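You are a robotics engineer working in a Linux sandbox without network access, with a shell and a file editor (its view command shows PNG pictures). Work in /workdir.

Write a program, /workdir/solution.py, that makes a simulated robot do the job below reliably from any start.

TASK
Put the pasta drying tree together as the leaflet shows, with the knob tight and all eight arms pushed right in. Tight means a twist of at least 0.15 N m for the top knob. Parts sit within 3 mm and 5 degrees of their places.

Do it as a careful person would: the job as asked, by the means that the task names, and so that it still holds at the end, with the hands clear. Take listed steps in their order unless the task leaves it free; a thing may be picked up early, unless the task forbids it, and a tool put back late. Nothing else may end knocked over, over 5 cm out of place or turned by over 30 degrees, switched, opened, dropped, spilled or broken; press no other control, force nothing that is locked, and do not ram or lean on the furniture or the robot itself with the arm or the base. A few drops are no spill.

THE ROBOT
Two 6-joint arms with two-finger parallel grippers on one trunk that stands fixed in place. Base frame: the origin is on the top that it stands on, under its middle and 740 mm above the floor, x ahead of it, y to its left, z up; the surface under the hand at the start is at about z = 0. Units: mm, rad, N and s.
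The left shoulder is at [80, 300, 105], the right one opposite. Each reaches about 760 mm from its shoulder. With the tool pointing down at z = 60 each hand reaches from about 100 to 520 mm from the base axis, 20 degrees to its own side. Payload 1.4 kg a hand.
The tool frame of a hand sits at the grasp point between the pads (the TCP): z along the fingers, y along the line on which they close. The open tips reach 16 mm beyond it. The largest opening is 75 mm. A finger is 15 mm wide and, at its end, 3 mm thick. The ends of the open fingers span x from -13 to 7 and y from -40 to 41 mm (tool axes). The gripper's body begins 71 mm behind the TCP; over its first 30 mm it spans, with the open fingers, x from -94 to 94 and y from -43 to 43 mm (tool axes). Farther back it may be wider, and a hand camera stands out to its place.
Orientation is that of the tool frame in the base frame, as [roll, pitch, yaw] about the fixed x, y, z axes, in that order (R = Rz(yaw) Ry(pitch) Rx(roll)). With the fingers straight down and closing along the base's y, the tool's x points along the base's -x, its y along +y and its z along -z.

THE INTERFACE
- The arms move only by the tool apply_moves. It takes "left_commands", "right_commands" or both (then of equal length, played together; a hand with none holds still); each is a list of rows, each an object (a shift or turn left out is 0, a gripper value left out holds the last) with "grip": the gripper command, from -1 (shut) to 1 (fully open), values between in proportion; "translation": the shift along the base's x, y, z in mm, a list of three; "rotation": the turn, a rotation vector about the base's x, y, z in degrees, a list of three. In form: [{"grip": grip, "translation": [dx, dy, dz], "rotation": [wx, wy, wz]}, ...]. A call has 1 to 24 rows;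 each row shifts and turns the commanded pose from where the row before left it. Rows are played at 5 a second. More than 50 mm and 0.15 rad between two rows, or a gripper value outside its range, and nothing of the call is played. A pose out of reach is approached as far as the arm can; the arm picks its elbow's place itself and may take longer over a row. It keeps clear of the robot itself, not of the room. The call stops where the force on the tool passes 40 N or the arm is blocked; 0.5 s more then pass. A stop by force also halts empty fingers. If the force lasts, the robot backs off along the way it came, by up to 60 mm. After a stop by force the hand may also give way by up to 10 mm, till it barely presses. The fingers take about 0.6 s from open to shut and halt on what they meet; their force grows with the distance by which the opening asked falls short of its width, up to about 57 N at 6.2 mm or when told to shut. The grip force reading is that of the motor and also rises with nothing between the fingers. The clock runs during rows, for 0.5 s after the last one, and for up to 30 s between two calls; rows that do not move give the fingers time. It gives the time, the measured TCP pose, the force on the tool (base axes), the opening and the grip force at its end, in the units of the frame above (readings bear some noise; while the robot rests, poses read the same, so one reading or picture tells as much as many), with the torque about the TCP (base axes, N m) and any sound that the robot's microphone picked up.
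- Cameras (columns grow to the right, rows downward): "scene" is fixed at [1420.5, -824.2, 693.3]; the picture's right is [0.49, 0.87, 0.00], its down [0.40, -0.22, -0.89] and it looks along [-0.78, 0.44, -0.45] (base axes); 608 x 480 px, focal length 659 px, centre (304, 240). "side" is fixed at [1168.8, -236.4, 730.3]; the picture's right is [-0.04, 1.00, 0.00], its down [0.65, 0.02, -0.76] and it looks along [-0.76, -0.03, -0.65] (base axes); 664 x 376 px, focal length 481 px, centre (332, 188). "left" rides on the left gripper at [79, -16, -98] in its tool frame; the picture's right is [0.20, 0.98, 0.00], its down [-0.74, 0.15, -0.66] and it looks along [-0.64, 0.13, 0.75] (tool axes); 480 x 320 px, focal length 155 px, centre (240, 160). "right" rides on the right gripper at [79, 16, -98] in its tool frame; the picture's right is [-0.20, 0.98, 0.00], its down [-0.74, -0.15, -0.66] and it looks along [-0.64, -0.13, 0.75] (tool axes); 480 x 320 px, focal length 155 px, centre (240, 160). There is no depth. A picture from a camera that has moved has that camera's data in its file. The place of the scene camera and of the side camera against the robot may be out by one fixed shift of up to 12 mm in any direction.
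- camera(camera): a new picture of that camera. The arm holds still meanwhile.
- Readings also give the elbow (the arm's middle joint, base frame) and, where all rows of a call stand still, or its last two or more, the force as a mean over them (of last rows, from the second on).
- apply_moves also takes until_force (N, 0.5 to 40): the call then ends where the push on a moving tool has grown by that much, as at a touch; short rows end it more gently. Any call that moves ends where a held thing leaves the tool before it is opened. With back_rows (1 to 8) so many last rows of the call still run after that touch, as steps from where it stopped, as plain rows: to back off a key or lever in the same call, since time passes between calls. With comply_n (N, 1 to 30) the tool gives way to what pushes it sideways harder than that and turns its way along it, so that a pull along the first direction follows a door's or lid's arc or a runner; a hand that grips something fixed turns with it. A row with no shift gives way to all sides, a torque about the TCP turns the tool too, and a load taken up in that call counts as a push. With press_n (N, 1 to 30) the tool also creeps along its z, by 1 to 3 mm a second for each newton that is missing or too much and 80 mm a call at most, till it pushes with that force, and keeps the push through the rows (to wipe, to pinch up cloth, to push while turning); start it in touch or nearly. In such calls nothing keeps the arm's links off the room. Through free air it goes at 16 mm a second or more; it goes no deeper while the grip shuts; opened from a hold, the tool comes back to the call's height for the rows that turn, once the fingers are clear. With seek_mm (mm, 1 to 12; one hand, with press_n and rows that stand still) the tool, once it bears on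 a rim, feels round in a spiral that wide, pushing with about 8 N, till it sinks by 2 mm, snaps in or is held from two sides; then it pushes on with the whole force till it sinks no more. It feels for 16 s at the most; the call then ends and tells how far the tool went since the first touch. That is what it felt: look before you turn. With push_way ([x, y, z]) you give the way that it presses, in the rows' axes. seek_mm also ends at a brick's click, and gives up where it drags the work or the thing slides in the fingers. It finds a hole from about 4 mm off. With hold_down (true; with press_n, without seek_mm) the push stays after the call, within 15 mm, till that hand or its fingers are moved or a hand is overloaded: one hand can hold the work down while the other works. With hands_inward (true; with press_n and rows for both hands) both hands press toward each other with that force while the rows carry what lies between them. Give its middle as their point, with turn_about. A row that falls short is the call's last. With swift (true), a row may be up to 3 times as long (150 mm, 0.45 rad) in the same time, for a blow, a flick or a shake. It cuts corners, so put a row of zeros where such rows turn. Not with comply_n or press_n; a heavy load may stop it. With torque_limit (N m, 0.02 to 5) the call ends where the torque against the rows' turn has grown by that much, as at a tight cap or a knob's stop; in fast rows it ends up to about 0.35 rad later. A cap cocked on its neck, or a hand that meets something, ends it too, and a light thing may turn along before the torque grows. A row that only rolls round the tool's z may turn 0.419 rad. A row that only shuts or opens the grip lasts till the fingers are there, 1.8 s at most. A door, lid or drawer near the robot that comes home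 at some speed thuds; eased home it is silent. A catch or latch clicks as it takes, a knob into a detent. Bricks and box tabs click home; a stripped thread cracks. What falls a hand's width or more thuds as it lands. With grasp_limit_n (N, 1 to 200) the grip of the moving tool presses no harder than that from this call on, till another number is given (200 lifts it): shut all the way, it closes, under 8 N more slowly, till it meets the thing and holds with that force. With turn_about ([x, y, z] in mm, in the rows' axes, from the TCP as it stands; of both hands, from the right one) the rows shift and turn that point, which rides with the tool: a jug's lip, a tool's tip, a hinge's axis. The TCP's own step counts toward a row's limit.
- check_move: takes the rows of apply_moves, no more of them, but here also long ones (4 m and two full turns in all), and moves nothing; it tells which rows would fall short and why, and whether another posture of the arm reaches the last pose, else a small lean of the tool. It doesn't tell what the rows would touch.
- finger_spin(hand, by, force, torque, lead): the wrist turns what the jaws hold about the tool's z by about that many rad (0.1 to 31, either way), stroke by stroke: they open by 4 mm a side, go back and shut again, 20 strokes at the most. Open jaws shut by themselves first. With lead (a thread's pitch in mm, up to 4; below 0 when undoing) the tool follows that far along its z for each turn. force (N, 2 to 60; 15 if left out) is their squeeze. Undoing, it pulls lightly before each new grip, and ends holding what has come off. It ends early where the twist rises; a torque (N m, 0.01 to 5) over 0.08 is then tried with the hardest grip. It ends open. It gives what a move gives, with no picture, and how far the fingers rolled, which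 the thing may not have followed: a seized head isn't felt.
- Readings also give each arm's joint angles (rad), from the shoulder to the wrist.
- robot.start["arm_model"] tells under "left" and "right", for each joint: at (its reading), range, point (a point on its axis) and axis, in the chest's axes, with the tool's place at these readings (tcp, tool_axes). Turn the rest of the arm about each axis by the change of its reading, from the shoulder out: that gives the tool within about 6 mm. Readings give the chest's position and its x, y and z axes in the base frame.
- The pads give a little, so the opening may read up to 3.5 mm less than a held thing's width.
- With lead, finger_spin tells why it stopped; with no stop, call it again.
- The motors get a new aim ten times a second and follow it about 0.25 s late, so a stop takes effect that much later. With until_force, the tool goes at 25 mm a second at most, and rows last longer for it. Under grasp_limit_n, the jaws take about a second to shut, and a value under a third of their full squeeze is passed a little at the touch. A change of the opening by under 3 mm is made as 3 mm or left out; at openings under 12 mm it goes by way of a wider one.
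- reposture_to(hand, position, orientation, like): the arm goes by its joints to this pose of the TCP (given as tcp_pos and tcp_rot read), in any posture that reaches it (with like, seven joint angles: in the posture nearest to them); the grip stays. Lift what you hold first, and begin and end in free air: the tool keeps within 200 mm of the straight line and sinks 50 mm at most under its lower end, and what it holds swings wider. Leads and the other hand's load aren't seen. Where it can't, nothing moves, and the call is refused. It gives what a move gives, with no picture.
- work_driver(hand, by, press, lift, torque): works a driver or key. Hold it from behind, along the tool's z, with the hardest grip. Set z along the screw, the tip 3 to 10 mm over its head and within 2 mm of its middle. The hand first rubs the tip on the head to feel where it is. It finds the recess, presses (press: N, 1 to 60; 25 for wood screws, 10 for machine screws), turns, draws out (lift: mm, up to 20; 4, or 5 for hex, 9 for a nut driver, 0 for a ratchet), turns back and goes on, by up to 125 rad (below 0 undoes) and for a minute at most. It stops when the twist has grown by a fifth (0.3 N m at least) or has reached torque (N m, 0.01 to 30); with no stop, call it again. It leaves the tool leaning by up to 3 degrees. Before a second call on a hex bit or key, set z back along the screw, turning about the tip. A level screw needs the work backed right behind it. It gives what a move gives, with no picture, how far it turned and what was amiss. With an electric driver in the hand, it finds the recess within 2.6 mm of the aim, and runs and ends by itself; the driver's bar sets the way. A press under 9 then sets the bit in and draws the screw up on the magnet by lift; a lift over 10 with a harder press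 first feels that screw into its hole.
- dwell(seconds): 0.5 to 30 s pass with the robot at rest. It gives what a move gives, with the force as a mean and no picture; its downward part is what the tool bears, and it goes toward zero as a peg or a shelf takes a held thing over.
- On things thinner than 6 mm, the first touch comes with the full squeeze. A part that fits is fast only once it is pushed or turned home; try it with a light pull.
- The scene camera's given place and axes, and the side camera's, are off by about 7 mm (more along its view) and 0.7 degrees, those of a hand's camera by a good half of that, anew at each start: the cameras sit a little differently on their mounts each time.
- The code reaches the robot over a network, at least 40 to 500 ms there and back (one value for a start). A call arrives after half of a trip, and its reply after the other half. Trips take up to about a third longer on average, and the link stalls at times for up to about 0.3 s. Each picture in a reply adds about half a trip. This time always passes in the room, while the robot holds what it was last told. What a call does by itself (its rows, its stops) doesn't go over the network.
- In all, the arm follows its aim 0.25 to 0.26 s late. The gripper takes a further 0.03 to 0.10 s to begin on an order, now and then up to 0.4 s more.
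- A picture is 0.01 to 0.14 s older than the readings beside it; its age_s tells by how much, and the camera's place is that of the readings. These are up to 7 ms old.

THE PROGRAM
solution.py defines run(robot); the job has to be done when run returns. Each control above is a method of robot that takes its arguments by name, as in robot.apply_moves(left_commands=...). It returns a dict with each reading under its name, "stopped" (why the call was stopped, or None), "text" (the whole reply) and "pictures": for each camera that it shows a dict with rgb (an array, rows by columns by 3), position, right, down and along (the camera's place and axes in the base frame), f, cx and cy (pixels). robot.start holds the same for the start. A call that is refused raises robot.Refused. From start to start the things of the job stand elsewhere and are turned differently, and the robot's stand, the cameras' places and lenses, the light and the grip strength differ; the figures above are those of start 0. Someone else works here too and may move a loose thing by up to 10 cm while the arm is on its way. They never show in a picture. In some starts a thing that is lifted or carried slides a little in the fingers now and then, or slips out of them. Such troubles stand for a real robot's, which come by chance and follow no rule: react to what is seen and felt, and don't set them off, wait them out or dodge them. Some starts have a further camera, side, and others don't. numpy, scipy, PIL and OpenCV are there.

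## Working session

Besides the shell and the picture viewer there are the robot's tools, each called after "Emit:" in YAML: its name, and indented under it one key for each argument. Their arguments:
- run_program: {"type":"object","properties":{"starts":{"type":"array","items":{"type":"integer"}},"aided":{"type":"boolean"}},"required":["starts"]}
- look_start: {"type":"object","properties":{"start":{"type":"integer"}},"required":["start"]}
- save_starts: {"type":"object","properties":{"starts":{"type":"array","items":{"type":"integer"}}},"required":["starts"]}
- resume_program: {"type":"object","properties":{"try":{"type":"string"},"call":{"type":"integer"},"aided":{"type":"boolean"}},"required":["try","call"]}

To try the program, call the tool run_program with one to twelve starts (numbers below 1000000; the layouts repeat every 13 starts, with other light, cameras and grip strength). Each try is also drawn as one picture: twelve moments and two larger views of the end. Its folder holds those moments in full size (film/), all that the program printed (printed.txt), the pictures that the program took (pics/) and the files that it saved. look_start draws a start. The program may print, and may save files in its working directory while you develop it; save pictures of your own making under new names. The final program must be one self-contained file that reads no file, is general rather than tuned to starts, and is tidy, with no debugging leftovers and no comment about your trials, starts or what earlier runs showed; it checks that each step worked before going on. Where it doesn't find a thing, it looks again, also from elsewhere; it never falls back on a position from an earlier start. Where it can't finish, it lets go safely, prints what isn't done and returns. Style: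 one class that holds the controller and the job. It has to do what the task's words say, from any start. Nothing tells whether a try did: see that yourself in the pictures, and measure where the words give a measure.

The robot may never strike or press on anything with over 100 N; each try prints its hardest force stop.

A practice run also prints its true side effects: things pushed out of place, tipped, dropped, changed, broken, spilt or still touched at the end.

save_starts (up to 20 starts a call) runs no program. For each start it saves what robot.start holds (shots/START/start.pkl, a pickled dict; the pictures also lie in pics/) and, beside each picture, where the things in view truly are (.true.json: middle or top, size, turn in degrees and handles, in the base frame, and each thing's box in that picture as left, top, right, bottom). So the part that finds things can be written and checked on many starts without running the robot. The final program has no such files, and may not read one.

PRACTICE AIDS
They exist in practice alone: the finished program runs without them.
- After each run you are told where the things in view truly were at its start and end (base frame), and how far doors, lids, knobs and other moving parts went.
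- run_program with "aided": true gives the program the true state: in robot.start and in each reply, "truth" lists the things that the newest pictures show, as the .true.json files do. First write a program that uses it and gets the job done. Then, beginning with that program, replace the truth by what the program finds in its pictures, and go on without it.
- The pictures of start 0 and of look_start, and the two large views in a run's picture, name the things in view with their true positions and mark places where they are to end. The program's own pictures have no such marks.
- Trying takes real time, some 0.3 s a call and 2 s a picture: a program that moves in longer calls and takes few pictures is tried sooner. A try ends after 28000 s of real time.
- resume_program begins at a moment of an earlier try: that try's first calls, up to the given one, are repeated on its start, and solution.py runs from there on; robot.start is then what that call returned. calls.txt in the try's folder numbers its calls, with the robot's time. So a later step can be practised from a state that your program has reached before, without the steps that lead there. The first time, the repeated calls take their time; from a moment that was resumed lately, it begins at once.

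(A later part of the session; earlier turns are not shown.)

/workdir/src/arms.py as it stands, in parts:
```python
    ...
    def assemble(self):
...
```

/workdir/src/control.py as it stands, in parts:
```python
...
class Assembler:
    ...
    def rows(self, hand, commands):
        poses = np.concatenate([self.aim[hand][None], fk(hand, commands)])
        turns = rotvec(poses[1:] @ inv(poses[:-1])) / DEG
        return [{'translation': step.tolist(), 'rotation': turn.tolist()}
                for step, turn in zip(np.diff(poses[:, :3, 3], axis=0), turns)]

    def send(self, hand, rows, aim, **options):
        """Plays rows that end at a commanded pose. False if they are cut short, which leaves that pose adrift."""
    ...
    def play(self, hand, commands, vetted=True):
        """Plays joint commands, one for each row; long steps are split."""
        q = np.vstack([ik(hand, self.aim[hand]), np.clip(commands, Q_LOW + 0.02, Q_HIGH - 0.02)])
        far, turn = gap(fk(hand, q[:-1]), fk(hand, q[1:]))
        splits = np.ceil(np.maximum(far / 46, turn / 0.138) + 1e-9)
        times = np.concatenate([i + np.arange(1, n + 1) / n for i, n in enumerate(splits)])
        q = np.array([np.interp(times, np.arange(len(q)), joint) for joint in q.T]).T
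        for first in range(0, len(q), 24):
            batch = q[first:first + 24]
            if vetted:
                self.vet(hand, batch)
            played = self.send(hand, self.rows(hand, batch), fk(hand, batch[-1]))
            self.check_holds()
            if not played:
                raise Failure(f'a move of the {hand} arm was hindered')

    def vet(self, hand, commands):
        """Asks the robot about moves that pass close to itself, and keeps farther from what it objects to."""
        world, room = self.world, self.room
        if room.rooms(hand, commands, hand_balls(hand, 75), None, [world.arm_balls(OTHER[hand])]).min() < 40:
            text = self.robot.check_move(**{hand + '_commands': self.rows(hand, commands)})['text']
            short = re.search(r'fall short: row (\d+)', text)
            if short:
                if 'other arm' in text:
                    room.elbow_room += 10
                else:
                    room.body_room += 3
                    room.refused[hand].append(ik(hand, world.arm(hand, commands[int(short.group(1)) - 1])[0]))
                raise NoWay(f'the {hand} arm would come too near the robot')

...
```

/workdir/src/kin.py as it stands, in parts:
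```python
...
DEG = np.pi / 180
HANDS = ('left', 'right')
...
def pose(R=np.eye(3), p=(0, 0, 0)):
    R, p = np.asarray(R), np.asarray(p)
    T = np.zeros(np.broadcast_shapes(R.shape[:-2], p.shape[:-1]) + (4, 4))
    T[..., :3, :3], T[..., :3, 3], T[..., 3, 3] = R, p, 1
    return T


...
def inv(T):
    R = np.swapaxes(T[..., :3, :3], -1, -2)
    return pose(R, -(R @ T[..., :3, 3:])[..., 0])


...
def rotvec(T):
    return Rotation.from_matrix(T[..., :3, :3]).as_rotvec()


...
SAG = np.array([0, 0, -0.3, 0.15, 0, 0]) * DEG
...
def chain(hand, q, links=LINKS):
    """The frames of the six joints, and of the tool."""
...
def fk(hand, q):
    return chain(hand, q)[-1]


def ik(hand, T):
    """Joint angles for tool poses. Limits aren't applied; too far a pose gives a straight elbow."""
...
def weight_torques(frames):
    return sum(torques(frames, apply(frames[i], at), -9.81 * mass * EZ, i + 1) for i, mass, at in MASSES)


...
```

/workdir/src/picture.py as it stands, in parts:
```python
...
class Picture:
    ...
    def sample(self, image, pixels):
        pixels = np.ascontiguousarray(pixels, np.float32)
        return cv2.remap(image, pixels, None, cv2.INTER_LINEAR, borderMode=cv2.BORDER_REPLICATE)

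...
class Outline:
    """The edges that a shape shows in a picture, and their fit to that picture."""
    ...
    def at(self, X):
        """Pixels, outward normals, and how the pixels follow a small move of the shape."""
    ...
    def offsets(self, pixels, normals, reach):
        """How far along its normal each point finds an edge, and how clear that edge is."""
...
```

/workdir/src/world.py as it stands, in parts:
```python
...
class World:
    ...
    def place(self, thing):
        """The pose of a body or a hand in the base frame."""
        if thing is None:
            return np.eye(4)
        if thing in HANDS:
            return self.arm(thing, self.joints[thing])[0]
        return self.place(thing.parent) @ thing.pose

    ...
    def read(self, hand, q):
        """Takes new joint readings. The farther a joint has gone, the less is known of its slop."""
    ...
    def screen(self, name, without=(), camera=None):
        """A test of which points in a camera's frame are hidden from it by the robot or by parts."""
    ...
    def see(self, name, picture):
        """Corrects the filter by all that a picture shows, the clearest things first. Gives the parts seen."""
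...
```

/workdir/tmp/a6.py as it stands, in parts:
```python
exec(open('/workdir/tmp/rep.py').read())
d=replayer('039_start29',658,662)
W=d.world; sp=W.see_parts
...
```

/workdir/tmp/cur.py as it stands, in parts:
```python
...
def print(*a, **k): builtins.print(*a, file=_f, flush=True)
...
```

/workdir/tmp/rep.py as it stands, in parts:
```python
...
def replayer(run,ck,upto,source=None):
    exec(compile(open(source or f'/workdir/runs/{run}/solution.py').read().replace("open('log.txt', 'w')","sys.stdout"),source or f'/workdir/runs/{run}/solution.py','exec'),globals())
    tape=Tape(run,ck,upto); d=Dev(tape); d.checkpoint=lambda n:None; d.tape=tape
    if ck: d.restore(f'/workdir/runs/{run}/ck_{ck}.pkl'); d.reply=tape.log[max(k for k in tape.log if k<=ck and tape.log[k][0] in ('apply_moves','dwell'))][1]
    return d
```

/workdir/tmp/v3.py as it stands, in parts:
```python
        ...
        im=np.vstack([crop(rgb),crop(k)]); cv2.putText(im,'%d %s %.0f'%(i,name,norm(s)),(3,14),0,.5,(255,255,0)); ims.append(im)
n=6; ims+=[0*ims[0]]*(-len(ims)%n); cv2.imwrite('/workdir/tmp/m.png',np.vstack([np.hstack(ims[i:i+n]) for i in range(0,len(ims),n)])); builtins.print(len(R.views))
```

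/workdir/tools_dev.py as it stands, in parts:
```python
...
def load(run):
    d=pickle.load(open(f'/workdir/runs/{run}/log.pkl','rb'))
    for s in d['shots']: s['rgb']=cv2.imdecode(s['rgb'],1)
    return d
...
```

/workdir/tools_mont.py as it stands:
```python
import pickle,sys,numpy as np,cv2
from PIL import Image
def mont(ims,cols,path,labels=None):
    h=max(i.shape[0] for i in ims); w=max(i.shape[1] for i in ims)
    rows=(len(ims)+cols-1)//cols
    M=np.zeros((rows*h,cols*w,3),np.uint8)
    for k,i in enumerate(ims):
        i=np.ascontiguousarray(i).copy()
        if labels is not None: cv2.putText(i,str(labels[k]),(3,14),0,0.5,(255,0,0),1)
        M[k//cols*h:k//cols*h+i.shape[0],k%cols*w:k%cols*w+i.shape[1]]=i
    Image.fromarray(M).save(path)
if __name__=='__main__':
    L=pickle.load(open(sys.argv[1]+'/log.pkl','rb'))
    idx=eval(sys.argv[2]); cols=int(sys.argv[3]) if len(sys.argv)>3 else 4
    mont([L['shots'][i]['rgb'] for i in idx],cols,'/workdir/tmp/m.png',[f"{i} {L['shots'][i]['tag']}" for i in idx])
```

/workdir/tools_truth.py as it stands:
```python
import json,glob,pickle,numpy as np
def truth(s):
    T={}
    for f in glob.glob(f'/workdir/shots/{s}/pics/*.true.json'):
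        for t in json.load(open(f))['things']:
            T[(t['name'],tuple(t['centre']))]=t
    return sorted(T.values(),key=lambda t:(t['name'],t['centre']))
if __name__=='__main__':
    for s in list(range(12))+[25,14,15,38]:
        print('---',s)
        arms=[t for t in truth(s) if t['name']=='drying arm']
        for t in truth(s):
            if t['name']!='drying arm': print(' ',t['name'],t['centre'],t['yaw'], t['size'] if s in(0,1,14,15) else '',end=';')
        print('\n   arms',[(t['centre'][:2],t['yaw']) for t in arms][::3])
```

```bash
cd /workdir && cat > tmp/a7.py <<'E'
exec(open('/workdir/tmp/rep.py').read())
d=replayer('039_start29',658,662)
W=d.world; see=W.see; keep={}
def s(name,p): keep['p']=p; return see(name,p)
W.see=s
try: d.assemble()
except Stop as e: print(e)
p=keep['p']; b=W.bodies[18]; X=inv(W.place(W.cameras['right']))@W.place(b)
o=Outline(p,b.shape,X,W.screen('right',[b])); px,n,fl=o.at(X); off,cl=o.offsets(px,n,1.5)
col=p.sample(p.colours['pale'],(px+(off-1.5)[:,None]*n)[:,None])[:,0]
for i in range(0,len(px),5): print(px[i].round(),n[i].round(1),'%.2f %.2f %.2f'%(off[i],cl[i],col[i]))
print(W.table_tones)
x0,y0=px.min(0).astype(int)-15; x1,y1=px.max(0).astype(int)+15
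a=p.image[y0:y1,x0-30:x1+10,::-1]; c=np.repeat(p.colours['pale'][y0:y1,x0-30:x1+10,None]*255,3,2)
cv2.imwrite('/workdir/tmp/m.png',cv2.resize(np.hstack([a,c]).astype(np.uint8),None,fx=4,fy=4,interpolation=cv2.INTER_NEAREST))
E
./py tmp/a7.py | cut -c1-200 | tail -42
```

```text
[658 #0 t=0] STEP push in arm 3 1
[658 #0 t=0] PAIR ('pale hub', 0) 5 14.8 [35.  4.  5. 34. 10.  6.]
[658 #0 t=0] FETCH dowel direct 14.8 right detour 47.2 (30.3, 'right', array([ 260.29, -176.48,    6.  ]))
[658 #0 t=0] TAKE right dowel [  2.81  10.51  -5.07  42.26 -55.07  66.33] [-16.84  61.11  44.57  50.75 -17.46 113.06]
(663, 'camera', 'camera')
[223.  29.] [-1.  -0.1] -2.00 0.00 1.00
[231.  23.] [ 0.1 -1. ] -0.57 1.00 1.00
[252. 128.] [ 1.  -0.2] 0.39 1.00 1.00
[250. 119.] [ 1.  -0.2] 0.24 1.00 1.00
[249. 109.] [ 1.  -0.2] 0.45 1.00 1.00
[247. 100.] [ 1.  -0.2] 0.83 1.00 1.00
[246.  90.] [ 1.  -0.2] 0.49 1.00 1.00
[244.  80.] [ 1.  -0.2] 0.64 1.00 1.00
[242.  69.] [ 1.  -0.2] -0.15 1.00 1.00
[241.  58.] [ 1.  -0.2] 0.83 1.00 1.00
[239.  47.] [ 1.  -0.2] 0.73 1.00 1.00
[237.  35.] [ 1.  -0.2] 0.55 1.00 1.00
[251. 182.] [-1.   0.2] -1.36 0.82 1.00
[249. 174.] [-1.   0.2] -0.87 1.00 1.00
[248. 166.] [-1.   0.2] -0.65 1.00 1.00
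[247. 158.] [-1.   0.2] 1.28 0.27 1.00
[245. 150.] [-1.   0.2] -2.00 0.00 1.00
[244. 142.] [-1.   0.2] -2.00 0.00 1.00
[242. 133.] [-1.   0.2] -1.75 0.00 1.00
[241. 124.] [-1.   0.2] -2.00 0.00 1.00
[239. 115.] [-1.   0.2] -1.79 0.00 1.00
[237. 106.] [-1.   0.2] -2.00 0.00 1.00
[235.  96.] [-1.   0.2] -2.00 0.00 1.00
[234.  86.] [-1.   0.2] -1.17 1.00 1.00
[232.  76.] [-1.   0.2] -1.00 1.00 1.00
[230.  65.] [-1.   0.2] -0.56 1.00 1.00
[228.  54.] [-1.   0.2] -2.00 0.00 1.00
[226.  43.] [-1.   0.2] -2.00 0.00 1.00
[223.  31.] [-1.   0.2] -2.00 0.00 1.00
{'scene': (6903, array([-0.2 , -0.2 ,  5.08], dtype=float32)), 'side': (7065, array([-0.26, -0.16,  4.99], dtype=float32)), 'right': (24775, array([-0.16, -0.17,  5.03], dtype=float32)), 'left': (1660
```

View /workdir/tmp/m.png

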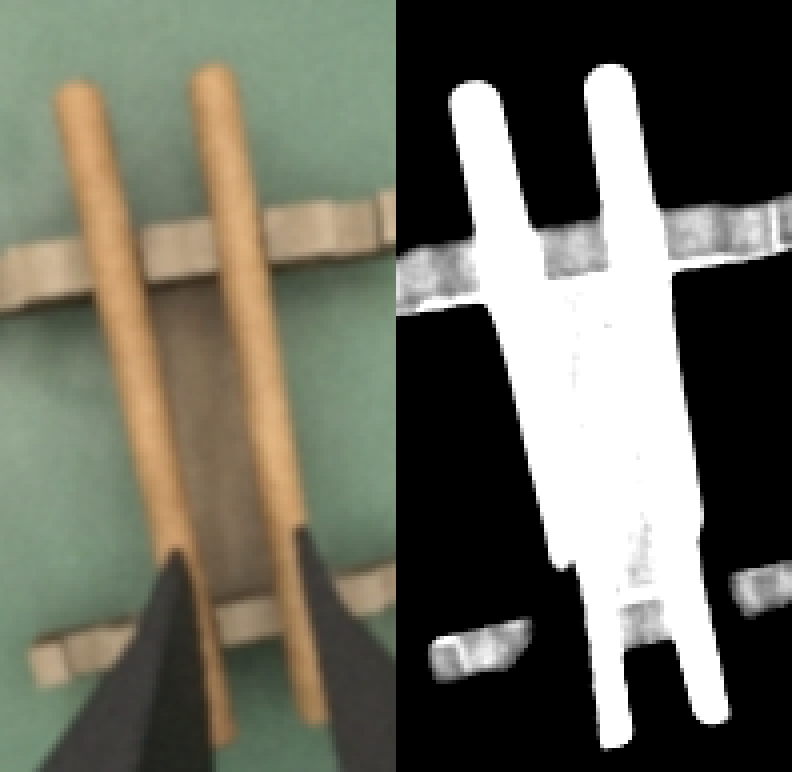

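```bash
cd /workdir && sed -n 1,136p src/kin.py | grep -v '^$' | sed -n 1,125p; sed -n 140,212p src/kin.py; cat tmp/bg.txt; ls tmp/drift*
```

```text
"""Puts a pasta drying tree together with two arms.
A Kalman filter holds the places of all parts together with the errors of the arms and cameras, and
is corrected by matching the parts' edges in every picture. Grasps, viewpoints and paths are chosen
by trying many of them against a model of the room. Lengths are in mm, angles in rad, forces in N.
"""
import re
from collections import Counter, namedtuple
from contextlib import suppress
from functools import lru_cache, partial
import cv2
import numpy as np
from scipy import ndimage
from scipy.optimize import linear_sum_assignment
from scipy.sparse.csgraph import dijkstra
from scipy.spatial import ConvexHull
from scipy.spatial.transform import Rotation
EX, EY, EZ = np.eye(3)
DEG = np.pi / 180
HANDS = ('left', 'right')
OTHER = {'left': 'right', 'right': 'left'}
# ---------------------------------------------------------------- poses (4 x 4, alone or in stacks)
def dot(a, b):
    return np.einsum('...i,...i', a, b)
def norm(v):
    return np.sqrt(dot(v, v))
def unit(v):
    v = np.asarray(v, float)
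    return v / (norm(v)[..., None] + 1e-12)
def wrap(a, period=2 * np.pi):
    return (a + period / 2) % period - period / 2
def pose(R=np.eye(3), p=(0, 0, 0)):
    R, p = np.asarray(R), np.asarray(p)
    T = np.zeros(np.broadcast_shapes(R.shape[:-2], p.shape[:-1]) + (4, 4))
    T[..., :3, :3], T[..., :3, 3], T[..., 3, 3] = R, p, 1
    return T
def shift(x=0.0, y=0.0, z=0.0):
    return pose(p=np.stack(np.broadcast_arrays(x, y, z), -1))
def plane_turn(i, j, angle):
    T = np.tile(np.eye(4), np.shape(angle) + (1, 1))
    T[..., i, i] = T[..., j, j] = np.cos(angle)
    T[..., j, i], T[..., i, j] = np.sin(angle), -np.sin(angle)
    return T
def rx(angle):
    return plane_turn(1, 2, angle)
def ry(angle):
    return plane_turn(2, 0, angle)
def rz(angle):
    return plane_turn(0, 1, angle)
def inv(T):
    R = np.swapaxes(T[..., :3, :3], -1, -2)
    return pose(R, -(R @ T[..., :3, 3:])[..., 0])
def apply(T, points):
    return np.asarray(points, float) @ T[:3, :3].T + T[:3, 3]
def rotvec(T):
    return Rotation.from_matrix(T[..., :3, :3]).as_rotvec()
def twist(x):
    """The pose of a small move: a shift and a rotation vector."""
    return pose(Rotation.from_rotvec(x[..., 3:]).as_matrix(), x[..., :3])
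def untwist(T):
    return np.concatenate([T[..., :3, 3], rotvec(T)], -1)
def adjoint(T):
    """Takes a small move from T's own frame to the outer one."""
    A = np.zeros((6, 6))
    A[:3, :3] = A[3:, 3:] = T[:3, :3]
    A[:3, 3:] = np.cross(T[:3, 3], T[:3, :3].T).T
    return A
def sigmas(shifts, degrees):
    return np.r_[np.broadcast_to(shifts, 3), np.broadcast_to(degrees, 3) * DEG]
def scatter(sigma, frame=np.eye(4)):
    """The covariance of an unknown small move that is given in the axes of a frame."""
    A = adjoint(frame)
    return A @ np.diag(sigma ** 2) @ A.T
def moved(T, by):
    """T shifted along the outer axes."""
    return pose(T[..., :3, :3], T[..., :3, 3] + by)
def blend(A, B, share):
    """The poses these shares of the way from A to B."""
    return A @ twist(np.multiply.outer(share, untwist(inv(A) @ B)))
def gap(A, B):
    """Distance and angle between poses."""
    c = (np.sum(A[..., :3, :3] * B[..., :3, :3], (-1, -2)) - 1) / 2
    return norm(A[..., :3, 3] - B[..., :3, 3]), np.arccos(np.clip(c, -1, 1))
def grid(*values):
    """All combinations of the values, as one flat array for each."""
    return [g.ravel() for g in np.meshgrid(*values, indexing='ij')]
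def circle(n):
# ---------------------------------------------------------------- the arms

# Joints: azimuth, shoulder, elbow, wrist pitch, wrist yaw, roll.
BASE = {'left': np.array([60.0, 300.0, 0.0]), 'right': np.array([60.0, -300.0, 0.0])}
LINKS = np.array([(0, 0, 0), (20, 0, 105), (0, 0, 264), (-60, 0, 245), (0, 0, 74), (0, 0, 0)], float)
AXES = (2, 1, 1, 1, 0, 2)
TOOL = np.array([44.0, 0.0, 166.3])
Q_LOW = np.array([-2.58, -1.0, 0.30, -1.535, -1.53, -2.059])
Q_HIGH = np.array([2.58, 2.05, 3.05, 1.535, 1.53, 2.059])
STIFFNESS = 1000 * np.array([80, 80, 80, 10, 10, 10.0])
FRICTION, LOAD_FRICTION = np.array([0.32, 0.53, 0.75, 0.7, 0.65, 0.55]), np.array([0, 7, 6, 33, 33, 0]) / 1e5
SAG = np.array([0, 0, -0.3, 0.15, 0, 0]) * DEG
MASSES = ((1, 1.4, (0, 0, 132)), (2, 1.0, (-30, 0, 122)), (3, 0.45, (0, 0, 37)), (4, 0.4, (0, 0, 0)),
          (5, 0.7, (9, 0, 71)))


def chain(hand, q, links=LINKS):
    """The frames of the six joints, and of the tool."""
    q = np.asarray(q)
    frames = [pose(p=BASE[hand])]
    for i, axis in enumerate(AXES):
        step = (rx, ry, rz)[axis](q[..., i])
        step[..., :3, 3] = links[i]
        frames.append(frames[-1] @ step)
    return frames[1:] + [frames[-1] @ pose(p=TOOL)]


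def fk(hand, q):
    return chain(hand, q)[-1]


def ik(hand, T):
    """Joint angles for tool poses. Limits aren't applied; too far a pose gives a straight elbow."""
    R = T[..., :3, :3]
    wrist = T[..., :3, 3] - R @ TOOL - BASE[hand]
    azimuth = np.arctan2(wrist[..., 1], wrist[..., 0])
    L = rz(-azimuth)[..., :3, :3] @ R
    pitch = np.arctan2(L[..., 0, 2], L[..., 2, 2]) % (2 * np.pi)
    r = norm(wrist[..., :2]) - LINKS[1, 0] - LINKS[4, 2] * np.sin(pitch)
    z = wrist[..., 2] - LINKS[1, 2] - LINKS[4, 2] * np.cos(pitch)
    upper, fore = norm(LINKS[2:4])
    bend = np.arccos(np.clip((r * r + z * z - upper ** 2 - fore ** 2) / (2 * upper * fore), -1, 1))
    shoulder = np.arctan2(r, z) - np.arctan2(fore * np.sin(bend), upper + fore * np.cos(bend))
    elbow = bend - np.arctan2(LINKS[3, 0], LINKS[3, 2])
    return np.stack([azimuth, shoulder, elbow, wrap(pitch - shoulder - elbow),
                     np.arcsin(np.clip(-L[..., 1, 2], -1, 1)), np.arctan2(L[..., 1, 0], L[..., 1, 1])], -1)


def leeway(q):
    """How far the joints are from their nearest limit."""
    return np.minimum(q - Q_LOW, Q_HIGH - q).min(-1)


def screws(frames):
    """The small move, in the base frame, that each joint makes per rad."""
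    axes = np.array([F[:3, a] for F, a in zip(frames, AXES)])
    return np.vstack([np.cross([F[:3, 3] for F in frames[:6]], axes).T, axes.T])


def torques(frames, point, force, joints=6):
    """What a force at a point asks of the joints, in N mm."""
    return np.r_[force, np.cross(point, force)] @ screws(frames) * (np.arange(6) < joints)


def weight_torques(frames):
    return sum(torques(frames, apply(frames[i], at), -9.81 * mass * EZ, i + 1) for i, mass, at in MASSES)


def friction(hand, q):
    """How far each joint stays behind its command."""
    return (FRICTION + LOAD_FRICTION * np.abs(weight_torques(chain(hand, q)))) * DEG


tmp/drift_039_start27.pkl
tmp/drift_039_start28.pkl
tmp/drift_039_start33.pkl
```

```bash
cd /workdir && cat tmp/bg.txt; cat > tmp/a8.py <<'E'
exec(open('/workdir/tools_dev.py').read())
import glob
np.set_printoptions(precision=2,suppress=True,linewidth=200)
rowsX=[]
for f in sorted(glob.glob('/workdir/tmp/drift_*.pkl')):
    run=f.split('drift_')[1][:-4]
    out,args=pickle.load(open(f,'rb')); D=pickle.load(open(f'/workdir/runs/{run}/log.pkl','rb')); L=D['log']; names={n:name for n,name,r in L}
    for H in HANDS:
        P=np.zeros(3); A=Rotation.identity(); B=Rotation.identity(); cum={}
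        for n in sorted(args):
            a=args[n]
            if names.get(n)=='apply_moves' and H+'_commands' in a:
                for r in a[H+'_commands']:
                    t=np.array(r.get('translation',[0,0,0.])); P=P+t-t.round(1)
                    w=np.array(r.get('rotation',[0,0,0.])); A=Rotation.from_rotvec(w,degrees=True)*A; B=Rotation.from_rotvec(w.round(2),degrees=True)*B
            cum[n]=P,(A*B.inv()).as_rotvec(degrees=True)
        R=[]
        for n,h,ease,dp,dr,q,miss in out:
            if h==H and not ease:
                q=q*DEG; F=fk(H,q+SAG); C=pose(Rotation.from_rotvec(dr-cum[n][1],degrees=True).as_matrix()@F[:3,:3],F[:3,3]+dp-cum[n][0])
                R.append(np.r_[(ik(H,C)-q)/DEG,weight_torques(chain(H,q))/1000,q/DEG,dp-cum[n][0]])
        if R: R=np.array(R); print(run,H,len(R),'median cmd-read',np.median(R[:,:6],0),'mad',np.median(abs(R[:,:6]-np.median(R[:,:6],0)),0),'load',np.median(R[:,6:12],0))
E
./py tmp/a8.py
```

```text
039_start27 left 53 median cmd-read [-0.08 -0.14 -0.4   0.1  -0.07 -0.13] mad [0.03 0.2  0.27 0.26 0.1  0.08] load [ 0.   10.06  5.94  0.95  0.22  0.  ]
039_start27 right 89 median cmd-read [ 0.01 -0.18 -0.12 -0.15  0.16 -0.16] mad [0.08 0.11 0.17 0.17 0.22 0.09] load [ 0.    7.88  5.04  0.58 -0.28  0.  ]
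039_start28 left 56 median cmd-read [ 0.04 -0.18 -0.32  0.05 -0.11  0.01] mad [0.07 0.1  0.15 0.13 0.18 0.09] load [ 0.    8.24  5.92  0.96  0.22 -0.05]
039_start28 right 42 median cmd-read [ 0.13 -0.3   0.01 -0.04  0.14  0.05] mad [0.06 0.11 0.22 0.23 0.11 0.12] load [0.   4.67 5.6  0.72 0.16 0.  ]
039_start31 left 37 median cmd-read [-0.05 -0.21 -0.18 -0.06 -0.11 -0.08] mad [0.05 0.14 0.21 0.24 0.21 0.07] load [ 0.    7.72  5.83  0.99  0.12 -0.04]
039_start31 right 73 median cmd-read [-0.05 -0.09 -0.3   0.11  0.03 -0.02] mad [0.09 0.14 0.16 0.19 0.19 0.11] load [ 0.    5.78  5.61  0.7   0.02 -0.  ]
039_start33 right 75 median cmd-read [-0.13 -0.33 -0.04 -0.37  0.12 -0.35] mad [0.06 0.12 0.16 0.15 0.12 0.13] load [ 0.    7.31  5.14  0.22 -0.42  0.  ]
```

```bash
cd /workdir && python3 - <<'E'
import re
def sub(f,a,b,n=1):
    s=open(f).read(); assert s.count(a)>=1,(f,a); assert n!=1 or s.count(a)==1,(f,a,s.count(a)); open(f,'w').write(s.replace(a,b))
sub('src/kin.py',"SAG = np.array([0, 0, -0.3, 0.15, 0, 0]) * DEG","SAG = np.array([0, -0.2, -0.2, 0, 0, 0]) * DEG")
c='src/control.py'
sub(c,'''        poses = np.concatenate([self.aim[hand][None], fk(hand, commands)])
        turns = rotvec(poses[1:] @ inv(poses[:-1])) / DEG
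        return [{'translation': step.tolist(), 'rotation': turn.tolist()}
                for step, turn in zip(np.diff(poses[:, :3, 3], axis=0), turns)]
''','''        """The rows for joint commands, rounded as the robot takes them, and the commanded pose at which they end."""
        aim, rows = self.aim[hand], []
        for T in fk(hand, commands):
            step, turn = (T - aim)[:3, 3].round(1), (rotvec(T @ inv(aim)) / DEG).round(2)
            aim = pose(Rotation.from_rotvec(turn * DEG).as_matrix() @ aim[:3, :3], aim[:3, 3] + step)
            rows.append({'translation': step.tolist(), 'rotation': turn.tolist()})
        return rows, aim
''')
sub(c,"played = self.send(hand, self.rows(hand, batch), fk(hand, batch[-1]))","played = self.send(hand, *self.rows(hand, batch))")
sub(c,"self.rows(hand, commands)})['text']","self.rows(hand, commands)[0]})['text']")
E
grep -n "rows(" src/*.py tmp/fake.py tmp/fk2.py | head; cat src/room.py | sed -n 1,60p; cat mk.sh; cat tmp/fake.py | head -80
```

```text
src/control.py:62:    def rows(self, hand, commands):
src/control.py:91:            played = self.send(hand, *self.rows(hand, batch))
src/control.py:100:            text = self.robot.check_move(**{hand + '_commands': self.rows(hand, commands)[0]})['text']
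src/x6.py:20:    def rows(hand, q):
src/x6.py:48:        kw = {hand + '_commands': rows(hand, q)}
src/x6.py:49:        if kind > 2: kw[o + '_commands'] = rows(o, qos)


# ---------------------------------------------------------------- where the arms can go

JOINT_REACH = np.array([450, 420, 330, 240, 180, 110.0])


class Room:
    """The table, what stands on it besides the parts, and the free ways between these."""

    CELL, CORNER, CELLS, TALLEST = 10.0, np.array([-400.0, -1100.0, 0.0]), (140, 160), 290
    FOOTPRINTS = (((0, 0), 75), (BASE['left'][:2], 125), (BASE['right'][:2], 125))
    LEEWAY, ELBOW_ROOM, BODY_ROOM = 5 * DEG, 12, 5

    def __init__(self, world, rng):
        self.world, self.rng = world, rng
        self.views, self.refused = [], {hand: [] for hand in HANDS}
        self.forgive()
        self.cells = self.CORNER[:2] + self.CELL * np.indices(self.CELLS).transpose(1, 2, 0)
        self.table, self.wall = np.zeros(self.CELLS), (EX, -200.0)
        self.set_heights(np.full(self.CELLS, self.TALLEST))

    def forgive(self):
        """Forgets the postures in which a step has failed, and the extra room that the robot has asked for."""
        self.shunned = {hand: [] for hand in HANDS}
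        self.elbow_room, self.body_room = self.ELBOW_ROOM, self.BODY_ROOM

    def set_heights(self, heights):
        self.heights = heights #D
        filled = (np.arange(40) * self.CELL <= heights[..., None]) & (heights[..., None] > 0)
        self.space = (ndimage.distance_transform_edt(~filled, self.CELL) - self.CELL).astype(np.float32)

    def lookup(self, field, points):
        cells = (points - self.CORNER[:field.ndim]) / self.CELL
        return ndimage.map_coordinates(field, np.moveaxis(cells, -1, 0), order=1, mode='nearest')

    def note(self, name, picture):
        """Keeps what a picture tells of free space: wherever table or wood shows, nothing else stands."""
        table = picture.colours['table'] > 0.5
        other = (~table & (picture.colours['wood'] < 0.5)).astype(np.uint8)
        broad = cv2.morphologyEx(other, cv2.MORPH_OPEN, np.ones((5, 5)))
        drawn = cv2.morphologyEx(broad & (picture.colours['robot'] < 0.5), cv2.MORPH_CLOSE, np.ones((21, 21)))
        free = table | ((broad | drawn) == 0)
        kinds = np.where(self.world.covered(name, picture), 0, 1 + free + table).astype(np.uint8)
        self.views.append((name, self.world.joints.get(name), picture.f, picture.centre, kinds))

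    def with_leaflet(self, heights, solid, rim, facing):
        """Heights in which the leaflet leans back from its lower edge; that is sought among some cells."""
        edges = (shift(*self.cells[rim].T)[:, None] @ rz(facing + np.arange(-30, 31, 2) * DEG)).reshape(-1, 4, 4)
        strip = np.transpose(grid((8, 16, 30), np.arange(-200, 201, 25), 0))
        behind, before = (self.lookup(solid * 1.0, carry(edges, k * strip)[..., :2]).mean(1) for k in (-1, 1))
        self.leaflet_fit = (behind - before).max(), edges[(behind - before).argmax()] #D
        if np.max(behind - before, initial=0) < 0.7:
            return heights
        edge = edges[np.argmax(behind - before)]
        ahead, aside = np.moveaxis((self.cells - edge[:2, 3]) @ edge[:2, :2], -1, 0)
        slope, near = np.clip(24 - 2 * ahead, 0, self.TALLEST), np.abs(ahead + 5) < 145
        heights = np.where(near & (np.abs(aside) < 185), slope, heights)
        return np.where(near & (np.abs(aside) < 350), np.minimum(heights, slope), heights)

#!/bin/bash
# mk.sh dev [checkpoint] | final
cd /workdir/src; ALL="kin.py shapes.py picture.py finder.py world.py room.py control.py job.py knob.py arms.py"
if [ "$1" = final ]; then cat $ALL | grep -v ' #D$' > ../solution.py
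else cat $ALL dev.py > ../solution.py; [ -n "$2" ] && echo "RESUME = '/workdir/runs/$2'" >> ../solution.py; fi
python3 -m py_compile ../solution.py
"""Kinematic dry run: real survey pictures replayed, then perfect motion and sight."""
import sys,os,time,pickle,traceback
exec(open('/workdir/tools_dev.py').read())
exec(compile(''.join(open(f'/workdir/src/{f}.py').read() for f in ('control','job','knob','arms')),'asm','exec'))
def surveyed(s):
    L=load(f'031_start{s}' if s!=4 else '011_start4')
    class R: start=L['start']; Refused=KeyError
    d=Fake(R); W=d.world; c=f'/workdir/tmp/map{s}.npz'
    for cam in W.cameras:
        p=W.develop(cam,L['start']['pictures'][cam]); W.see(cam,p)
        if cam not in HANDS: d.room.note(cam,p)
    for sh in sorted(L['shots'][:-10],key=lambda sh:sh['cam'] in HANDS)+L['shots'][-10:]:
        p=replay(W,sh); W.see(sh['cam'],p)
        if sh['cam'] not in HANDS or any(sh is x for x in L['shots'][-10:]): d.room.note(sh['cam'],p)
    d.room.remap(); d.explored=True
    if s==6: W.lay(W.part['knob'],shift(-146,61),sigmas(1,1))
    for h in HANDS: d.aim[h]=fk(h,W.joints[h])
    return d
class Fake(Assembler):
    TRIES=2
    t=0; verbose=False; least=99
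    def say(self,*a):
        if self.verbose or a[0] in ('FETCH','FAILURE','site','TIGHTEN','arc','first turn','PAIR') : self.out.append(a)
        if self.verbose: print('[%.0f]'%self.t,*a,flush=True)
    def true(self,n): return ''
    def truth_in(self,*a): return ''
    def call(self,name,**k): return self.reply
    def play(self,hand,commands,vetted=True):
        self.t+=0.2*len(commands)+0.8*np.ceil(len(commands)/24)
        self.world.joints[hand]=commands[-1]; self.aim[hand]=fk(hand,commands[-1])
        k=self.world.part['knob']; self.reply=dict(self.reply); self.reply[hand+'_moment']=[0,0,0.9*(k.fitted and k.pose[2,3]<292)]; self.reply[OTHER[hand]+'_moment']=[0,0,0]
        if leeway(commands).min()<1.2*DEG: self.out.append(('LIMIT',hand,np.round(commands[leeway(commands).argmin()]/DEG)))
    def effort(self,hand,q): return 0*q
    def track(self,hand,r): return r
    def settle(self,hand,T,*a,**k): self.t+=5.5; self.world.joints[hand]=self.world.readings_for(hand,T); self.aim[hand]=fk(hand,self.world.joints[hand])
    ease=settle
    def take(self,hand,part,grasp,width,*a): self.w=width; super().take(hand,part,grasp,width,*a)
    def screw(self,*a): self.w=34; super().screw(*a)
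    def grip(self,hand,o,force=200): self.t+=2; self.world.opening[hand]=o or self.w; return o or self.w
    def look(self,*cams):
        self.t+=0.6*len(cams); W=self.world
        for h,d in self.held.items():
            if d and d.name=='dowel' and getattr(self,'sock',None):
                X=inv(self.mouth(self.sock))@W.place(d); deep=85-X[2,3]
                if deep>17 and norm(X[:2,3])<5: f=W.part['lower foot']; f.pose=moved(f.pose,-(deep-17)*self.mouth(self.sock)[:3,2])
        return set(W.parts)
    def chart(self,c): self.out.append(('chart',c)); return self.look(c)
    def scout(self,place):
        super().scout(place); R=self.room
        if place[0]<50: R.set_heights(R.heights*(norm(R.cells-place[:2])>140)*(norm(R.cells-[-60,60])>130))
    def choose(self,part,start,goal):
        r=Assembler.choose(part,start,goal); h=r[1]; t=part.shape.grasps[2]+start[h][0]+goal[h][0]; b=t.argmin(); self.split=(h,round(start[h][0][b],1),round(goal[h][0][b],1),{k:(round(start[k][0].min(),1),round(goal[k][0].min(),1)) for k in HANDS}); return r
    def fetch(self,part,goals,way=Assembler.UP):
        if self.verbose and not any(self.held.values()): self.choose(part,self.rates_here(part),self.rates(part,goals,way)); self.say('SPLIT',self.split,self.world.place(part)[:3,3].round())
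        return super().fetch(part,goals,way)
    def plant(self,hand,socket): self.sock=socket; super().plant(hand,socket); self.sock=None
    def watch(self,*a):
        c=super().watch(*a)
        if len(c)<2: self.out.append(('unwatched',self.held[c[0]].name))
        return c
def brief(a):
    if a[0]=='FETCH': return f"{a[1]}:{a[3][0]}{a[2][6:]}"+(f"/{a[4][7:]}" if a[5] else '')
    if a[0]=='site': return 'site %d %d %d'%a[2:5]+str([n[0] for n in a[5] if n[1]>.5])
    if a[0]=='chart': return 'c'+a[1][0]
    if a[0]=='PAIR': return 'P%s%d<%d %s'%(a[1][0][0],a[1][1],a[2],'%d'%a[4].max())
    return ' '.join('%.1f'%x if isinstance(x,float) else str(x) for x in a)
if __name__=='__main__':
    np.set_printoptions(legacy='1.25')
    for s in [int(a) for a in sys.argv[1:] if a!='-v'] or (0,1,2,3,4,5,6,7,8,9,10,11,25):
        t0=time.time(); Fake.verbose='-v' in sys.argv; d=surveyed(s); d.out=[]
        try: d.assemble()
        except Exception: traceback.print_exc()
        print('==',s,'cpu %.0f robot %.0f'%(time.time()-t0,d.t),' | '.join(map(brief,d.out)),flush=True)
```

```bash
cd /workdir && grep -n "covered(\|\.found\|misses" src/room.py src/job.py src/knob.py src/arms.py src/control.py tools_dev.py | cut -c1-170; grep -n "def viewpoints" -A28 src/room.py; grep -n "def carry" -A4 src/kin.py; cat tools_dev.py | head -40
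```

```text
src/room.py:44:        kinds = np.where(self.world.covered(name, picture), 0, 1 + free + table).astype(np.uint8)
src/job.py:180:        if part.misses > 1:
src/job.py:315:        self.say('SEATED', part.name, part.misses, untwist(inv(joint.seat) @ part.pose) * U, self.true(part.name)) #D
src/knob.py:113:                if world.opening[hand] < 20 and knob.misses > 1:
src/arms.py:153:            self.say('CHECK', socket, seen[dowel], dowel.misses, '%.1f' % self.depth(socket, dowel), self.truth_in(world.part[socket[0]], self.SOCKETS[soc
src/arms.py:154:            gone = not seen[dowel] and dowel.misses > 1
src/control.py:277:        if part.misses > 1:
src/control.py:279:        if part.misses > 1:
src/control.py:281:                world.lose(root if root.misses > 1 and not root.fitted else part)
src/control.py:317:        if root.found and root.misses < 2:
src/control.py:325:            if root.found and root.misses < 2:
src/control.py:329:        if not root.found or root.misses > 1:
196:    def viewpoints(self, hand, target, near, far, liking, count=9000):
197-        """Joint angles from which the hand's camera shows a point, best first. liking rates the camera's place."""
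198-        rng, mount = self.rng, self.world.cameras[hand].pose
199-        away = unit(rng.standard_normal((count, 3)))
200-        away[:, 2] = np.abs(away[:, 2]) * 1.15 - 0.15
201-        away, distance = unit(away), rng.uniform(near, far, count)
202-        ray = unit(np.stack([rng.uniform(-0.8, 0.8, count), rng.uniform(-0.7, -0.3, count), np.ones(count)], 1))
203-
204-        def frame(z, hint):
205-            x = unit(np.cross(hint, z))
206-            return pose(np.stack([x, np.cross(z, x), z], -1))
207-        camera = moved(frame(-away, rng.standard_normal((count, 3))) @ inv(frame(ray, EY)),
208-                       target + away * distance[:, None])
209-        q = ik(hand, camera @ inv(mount))
210-        keep = (leeway(q) > 1.6 * self.LEEWAY) & (q[:, 2] > 38 * DEG)
211-        cost = (2 * (distance - near) / (far - near) + ray[:, 0] ** 2 - liking(away)
212-                + norm((q - self.world.joints[hand]) * JOINT_REACH) / 900)[keep]
213-        return q[keep][np.argsort(cost)]
239:def carry(T, balls):
240-    """Where balls are that these poses carry."""
241-    return balls[:, :3] @ np.swapaxes(T[..., :3, :3], -1, -2) + T[..., None, :3, 3]
242-
243-
import pickle,time,sys
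import numpy as np
U=np.array([1,1,1,57.3,57.3,57.3])
for _f in ('kin','shapes','picture','finder','world','room'): exec(compile(open(f'/workdir/src/{_f}.py').read(),f'/workdir/src/{_f}.py','exec'))
from tools_mont import mont
from tools_truth import truth
np.set_printoptions(precision=2,suppress=True,linewidth=200)
NAMES={'lower cross foot':'lower foot','upper cross foot':'upper foot','pasta tree post':'post','pale hub':'pale hub','dark hub':'dark hub','spacer collar':'collar','top knob':'knob','drying arm':'dowel'}
def true_pose(t):
    c=np.array(t['centre']);R=rz(t['yaw']*DEG)
    if t['name']=='pasta tree post': R=R@rx(-np.pi/2); return moved(R,c-150*R[:3,2])
    if t['name']=='drying arm': return moved(R@rx(np.pi/2),c)
    return moved(R,[c[0],c[1],0])
def overlay(W,name,pic,rgb,k=2,seen=()):
    im=cv2.resize(np.asarray(rgb),None,fx=k,fy=k,interpolation=cv2.INTER_CUBIC); back=inv(W.place(W.cameras[name]))
    for p in W.parts:
        if not len(p.shape.edges): continue
        X=back@W.place(p); o=Outline(pic,p.shape,X,W.screen(name,[p]))
        if len(o.points):
            for u in o.at(X)[0]: cv2.circle(im,tuple(np.round((u+.5)*k-.5).astype(int)),1,(0,0,255) if p in seen else (255,0,0),-1)
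    return im
def load(run):
    d=pickle.load(open(f'/workdir/runs/{run}/log.pkl','rb'))
    for s in d['shots']: s['rgb']=cv2.imdecode(s['rgb'],1)
    return d
def replay(W,s):
    for h in HANDS: W.read(h,s['joints'][h]); W.opening[h]=s['opening'][h]
    return W.develop(s['cam'],s)
def showmap(R,T=()):
    im=np.zeros(R.CELLS+(3,),np.uint8); im[R.table>-5]=(60,140,60); h=R.heights; im[h>0]=np.clip(np.stack([80+h*.6,h*.3,h*.3],-1),0,255)[h>0]
    im=cv2.resize(im,None,fx=2,fy=2,interpolation=cv2.INTER_NEAREST)
    for t in T:
        c=(np.array(t['centre'][:2])-R.CORNER[:2])/5
        if t['name']=='leaflet': cv2.polylines(im,[np.int32((apply(rz(t['yaw']*DEG),[(210,96,0),(-210,96,0),(-210,-96,0),(210,-96,0)])[:,:2]/5+c)[:,::-1])],True,(255,255,255))
        else: cv2.circle(im,(int(c[1]),int(c[0])),3,(255,255,0),-1)
    return im[::-1,::-1]
def errors(W,T0):
    """position error of each part against the truth"""
    out=[]
    for t in T0:
```

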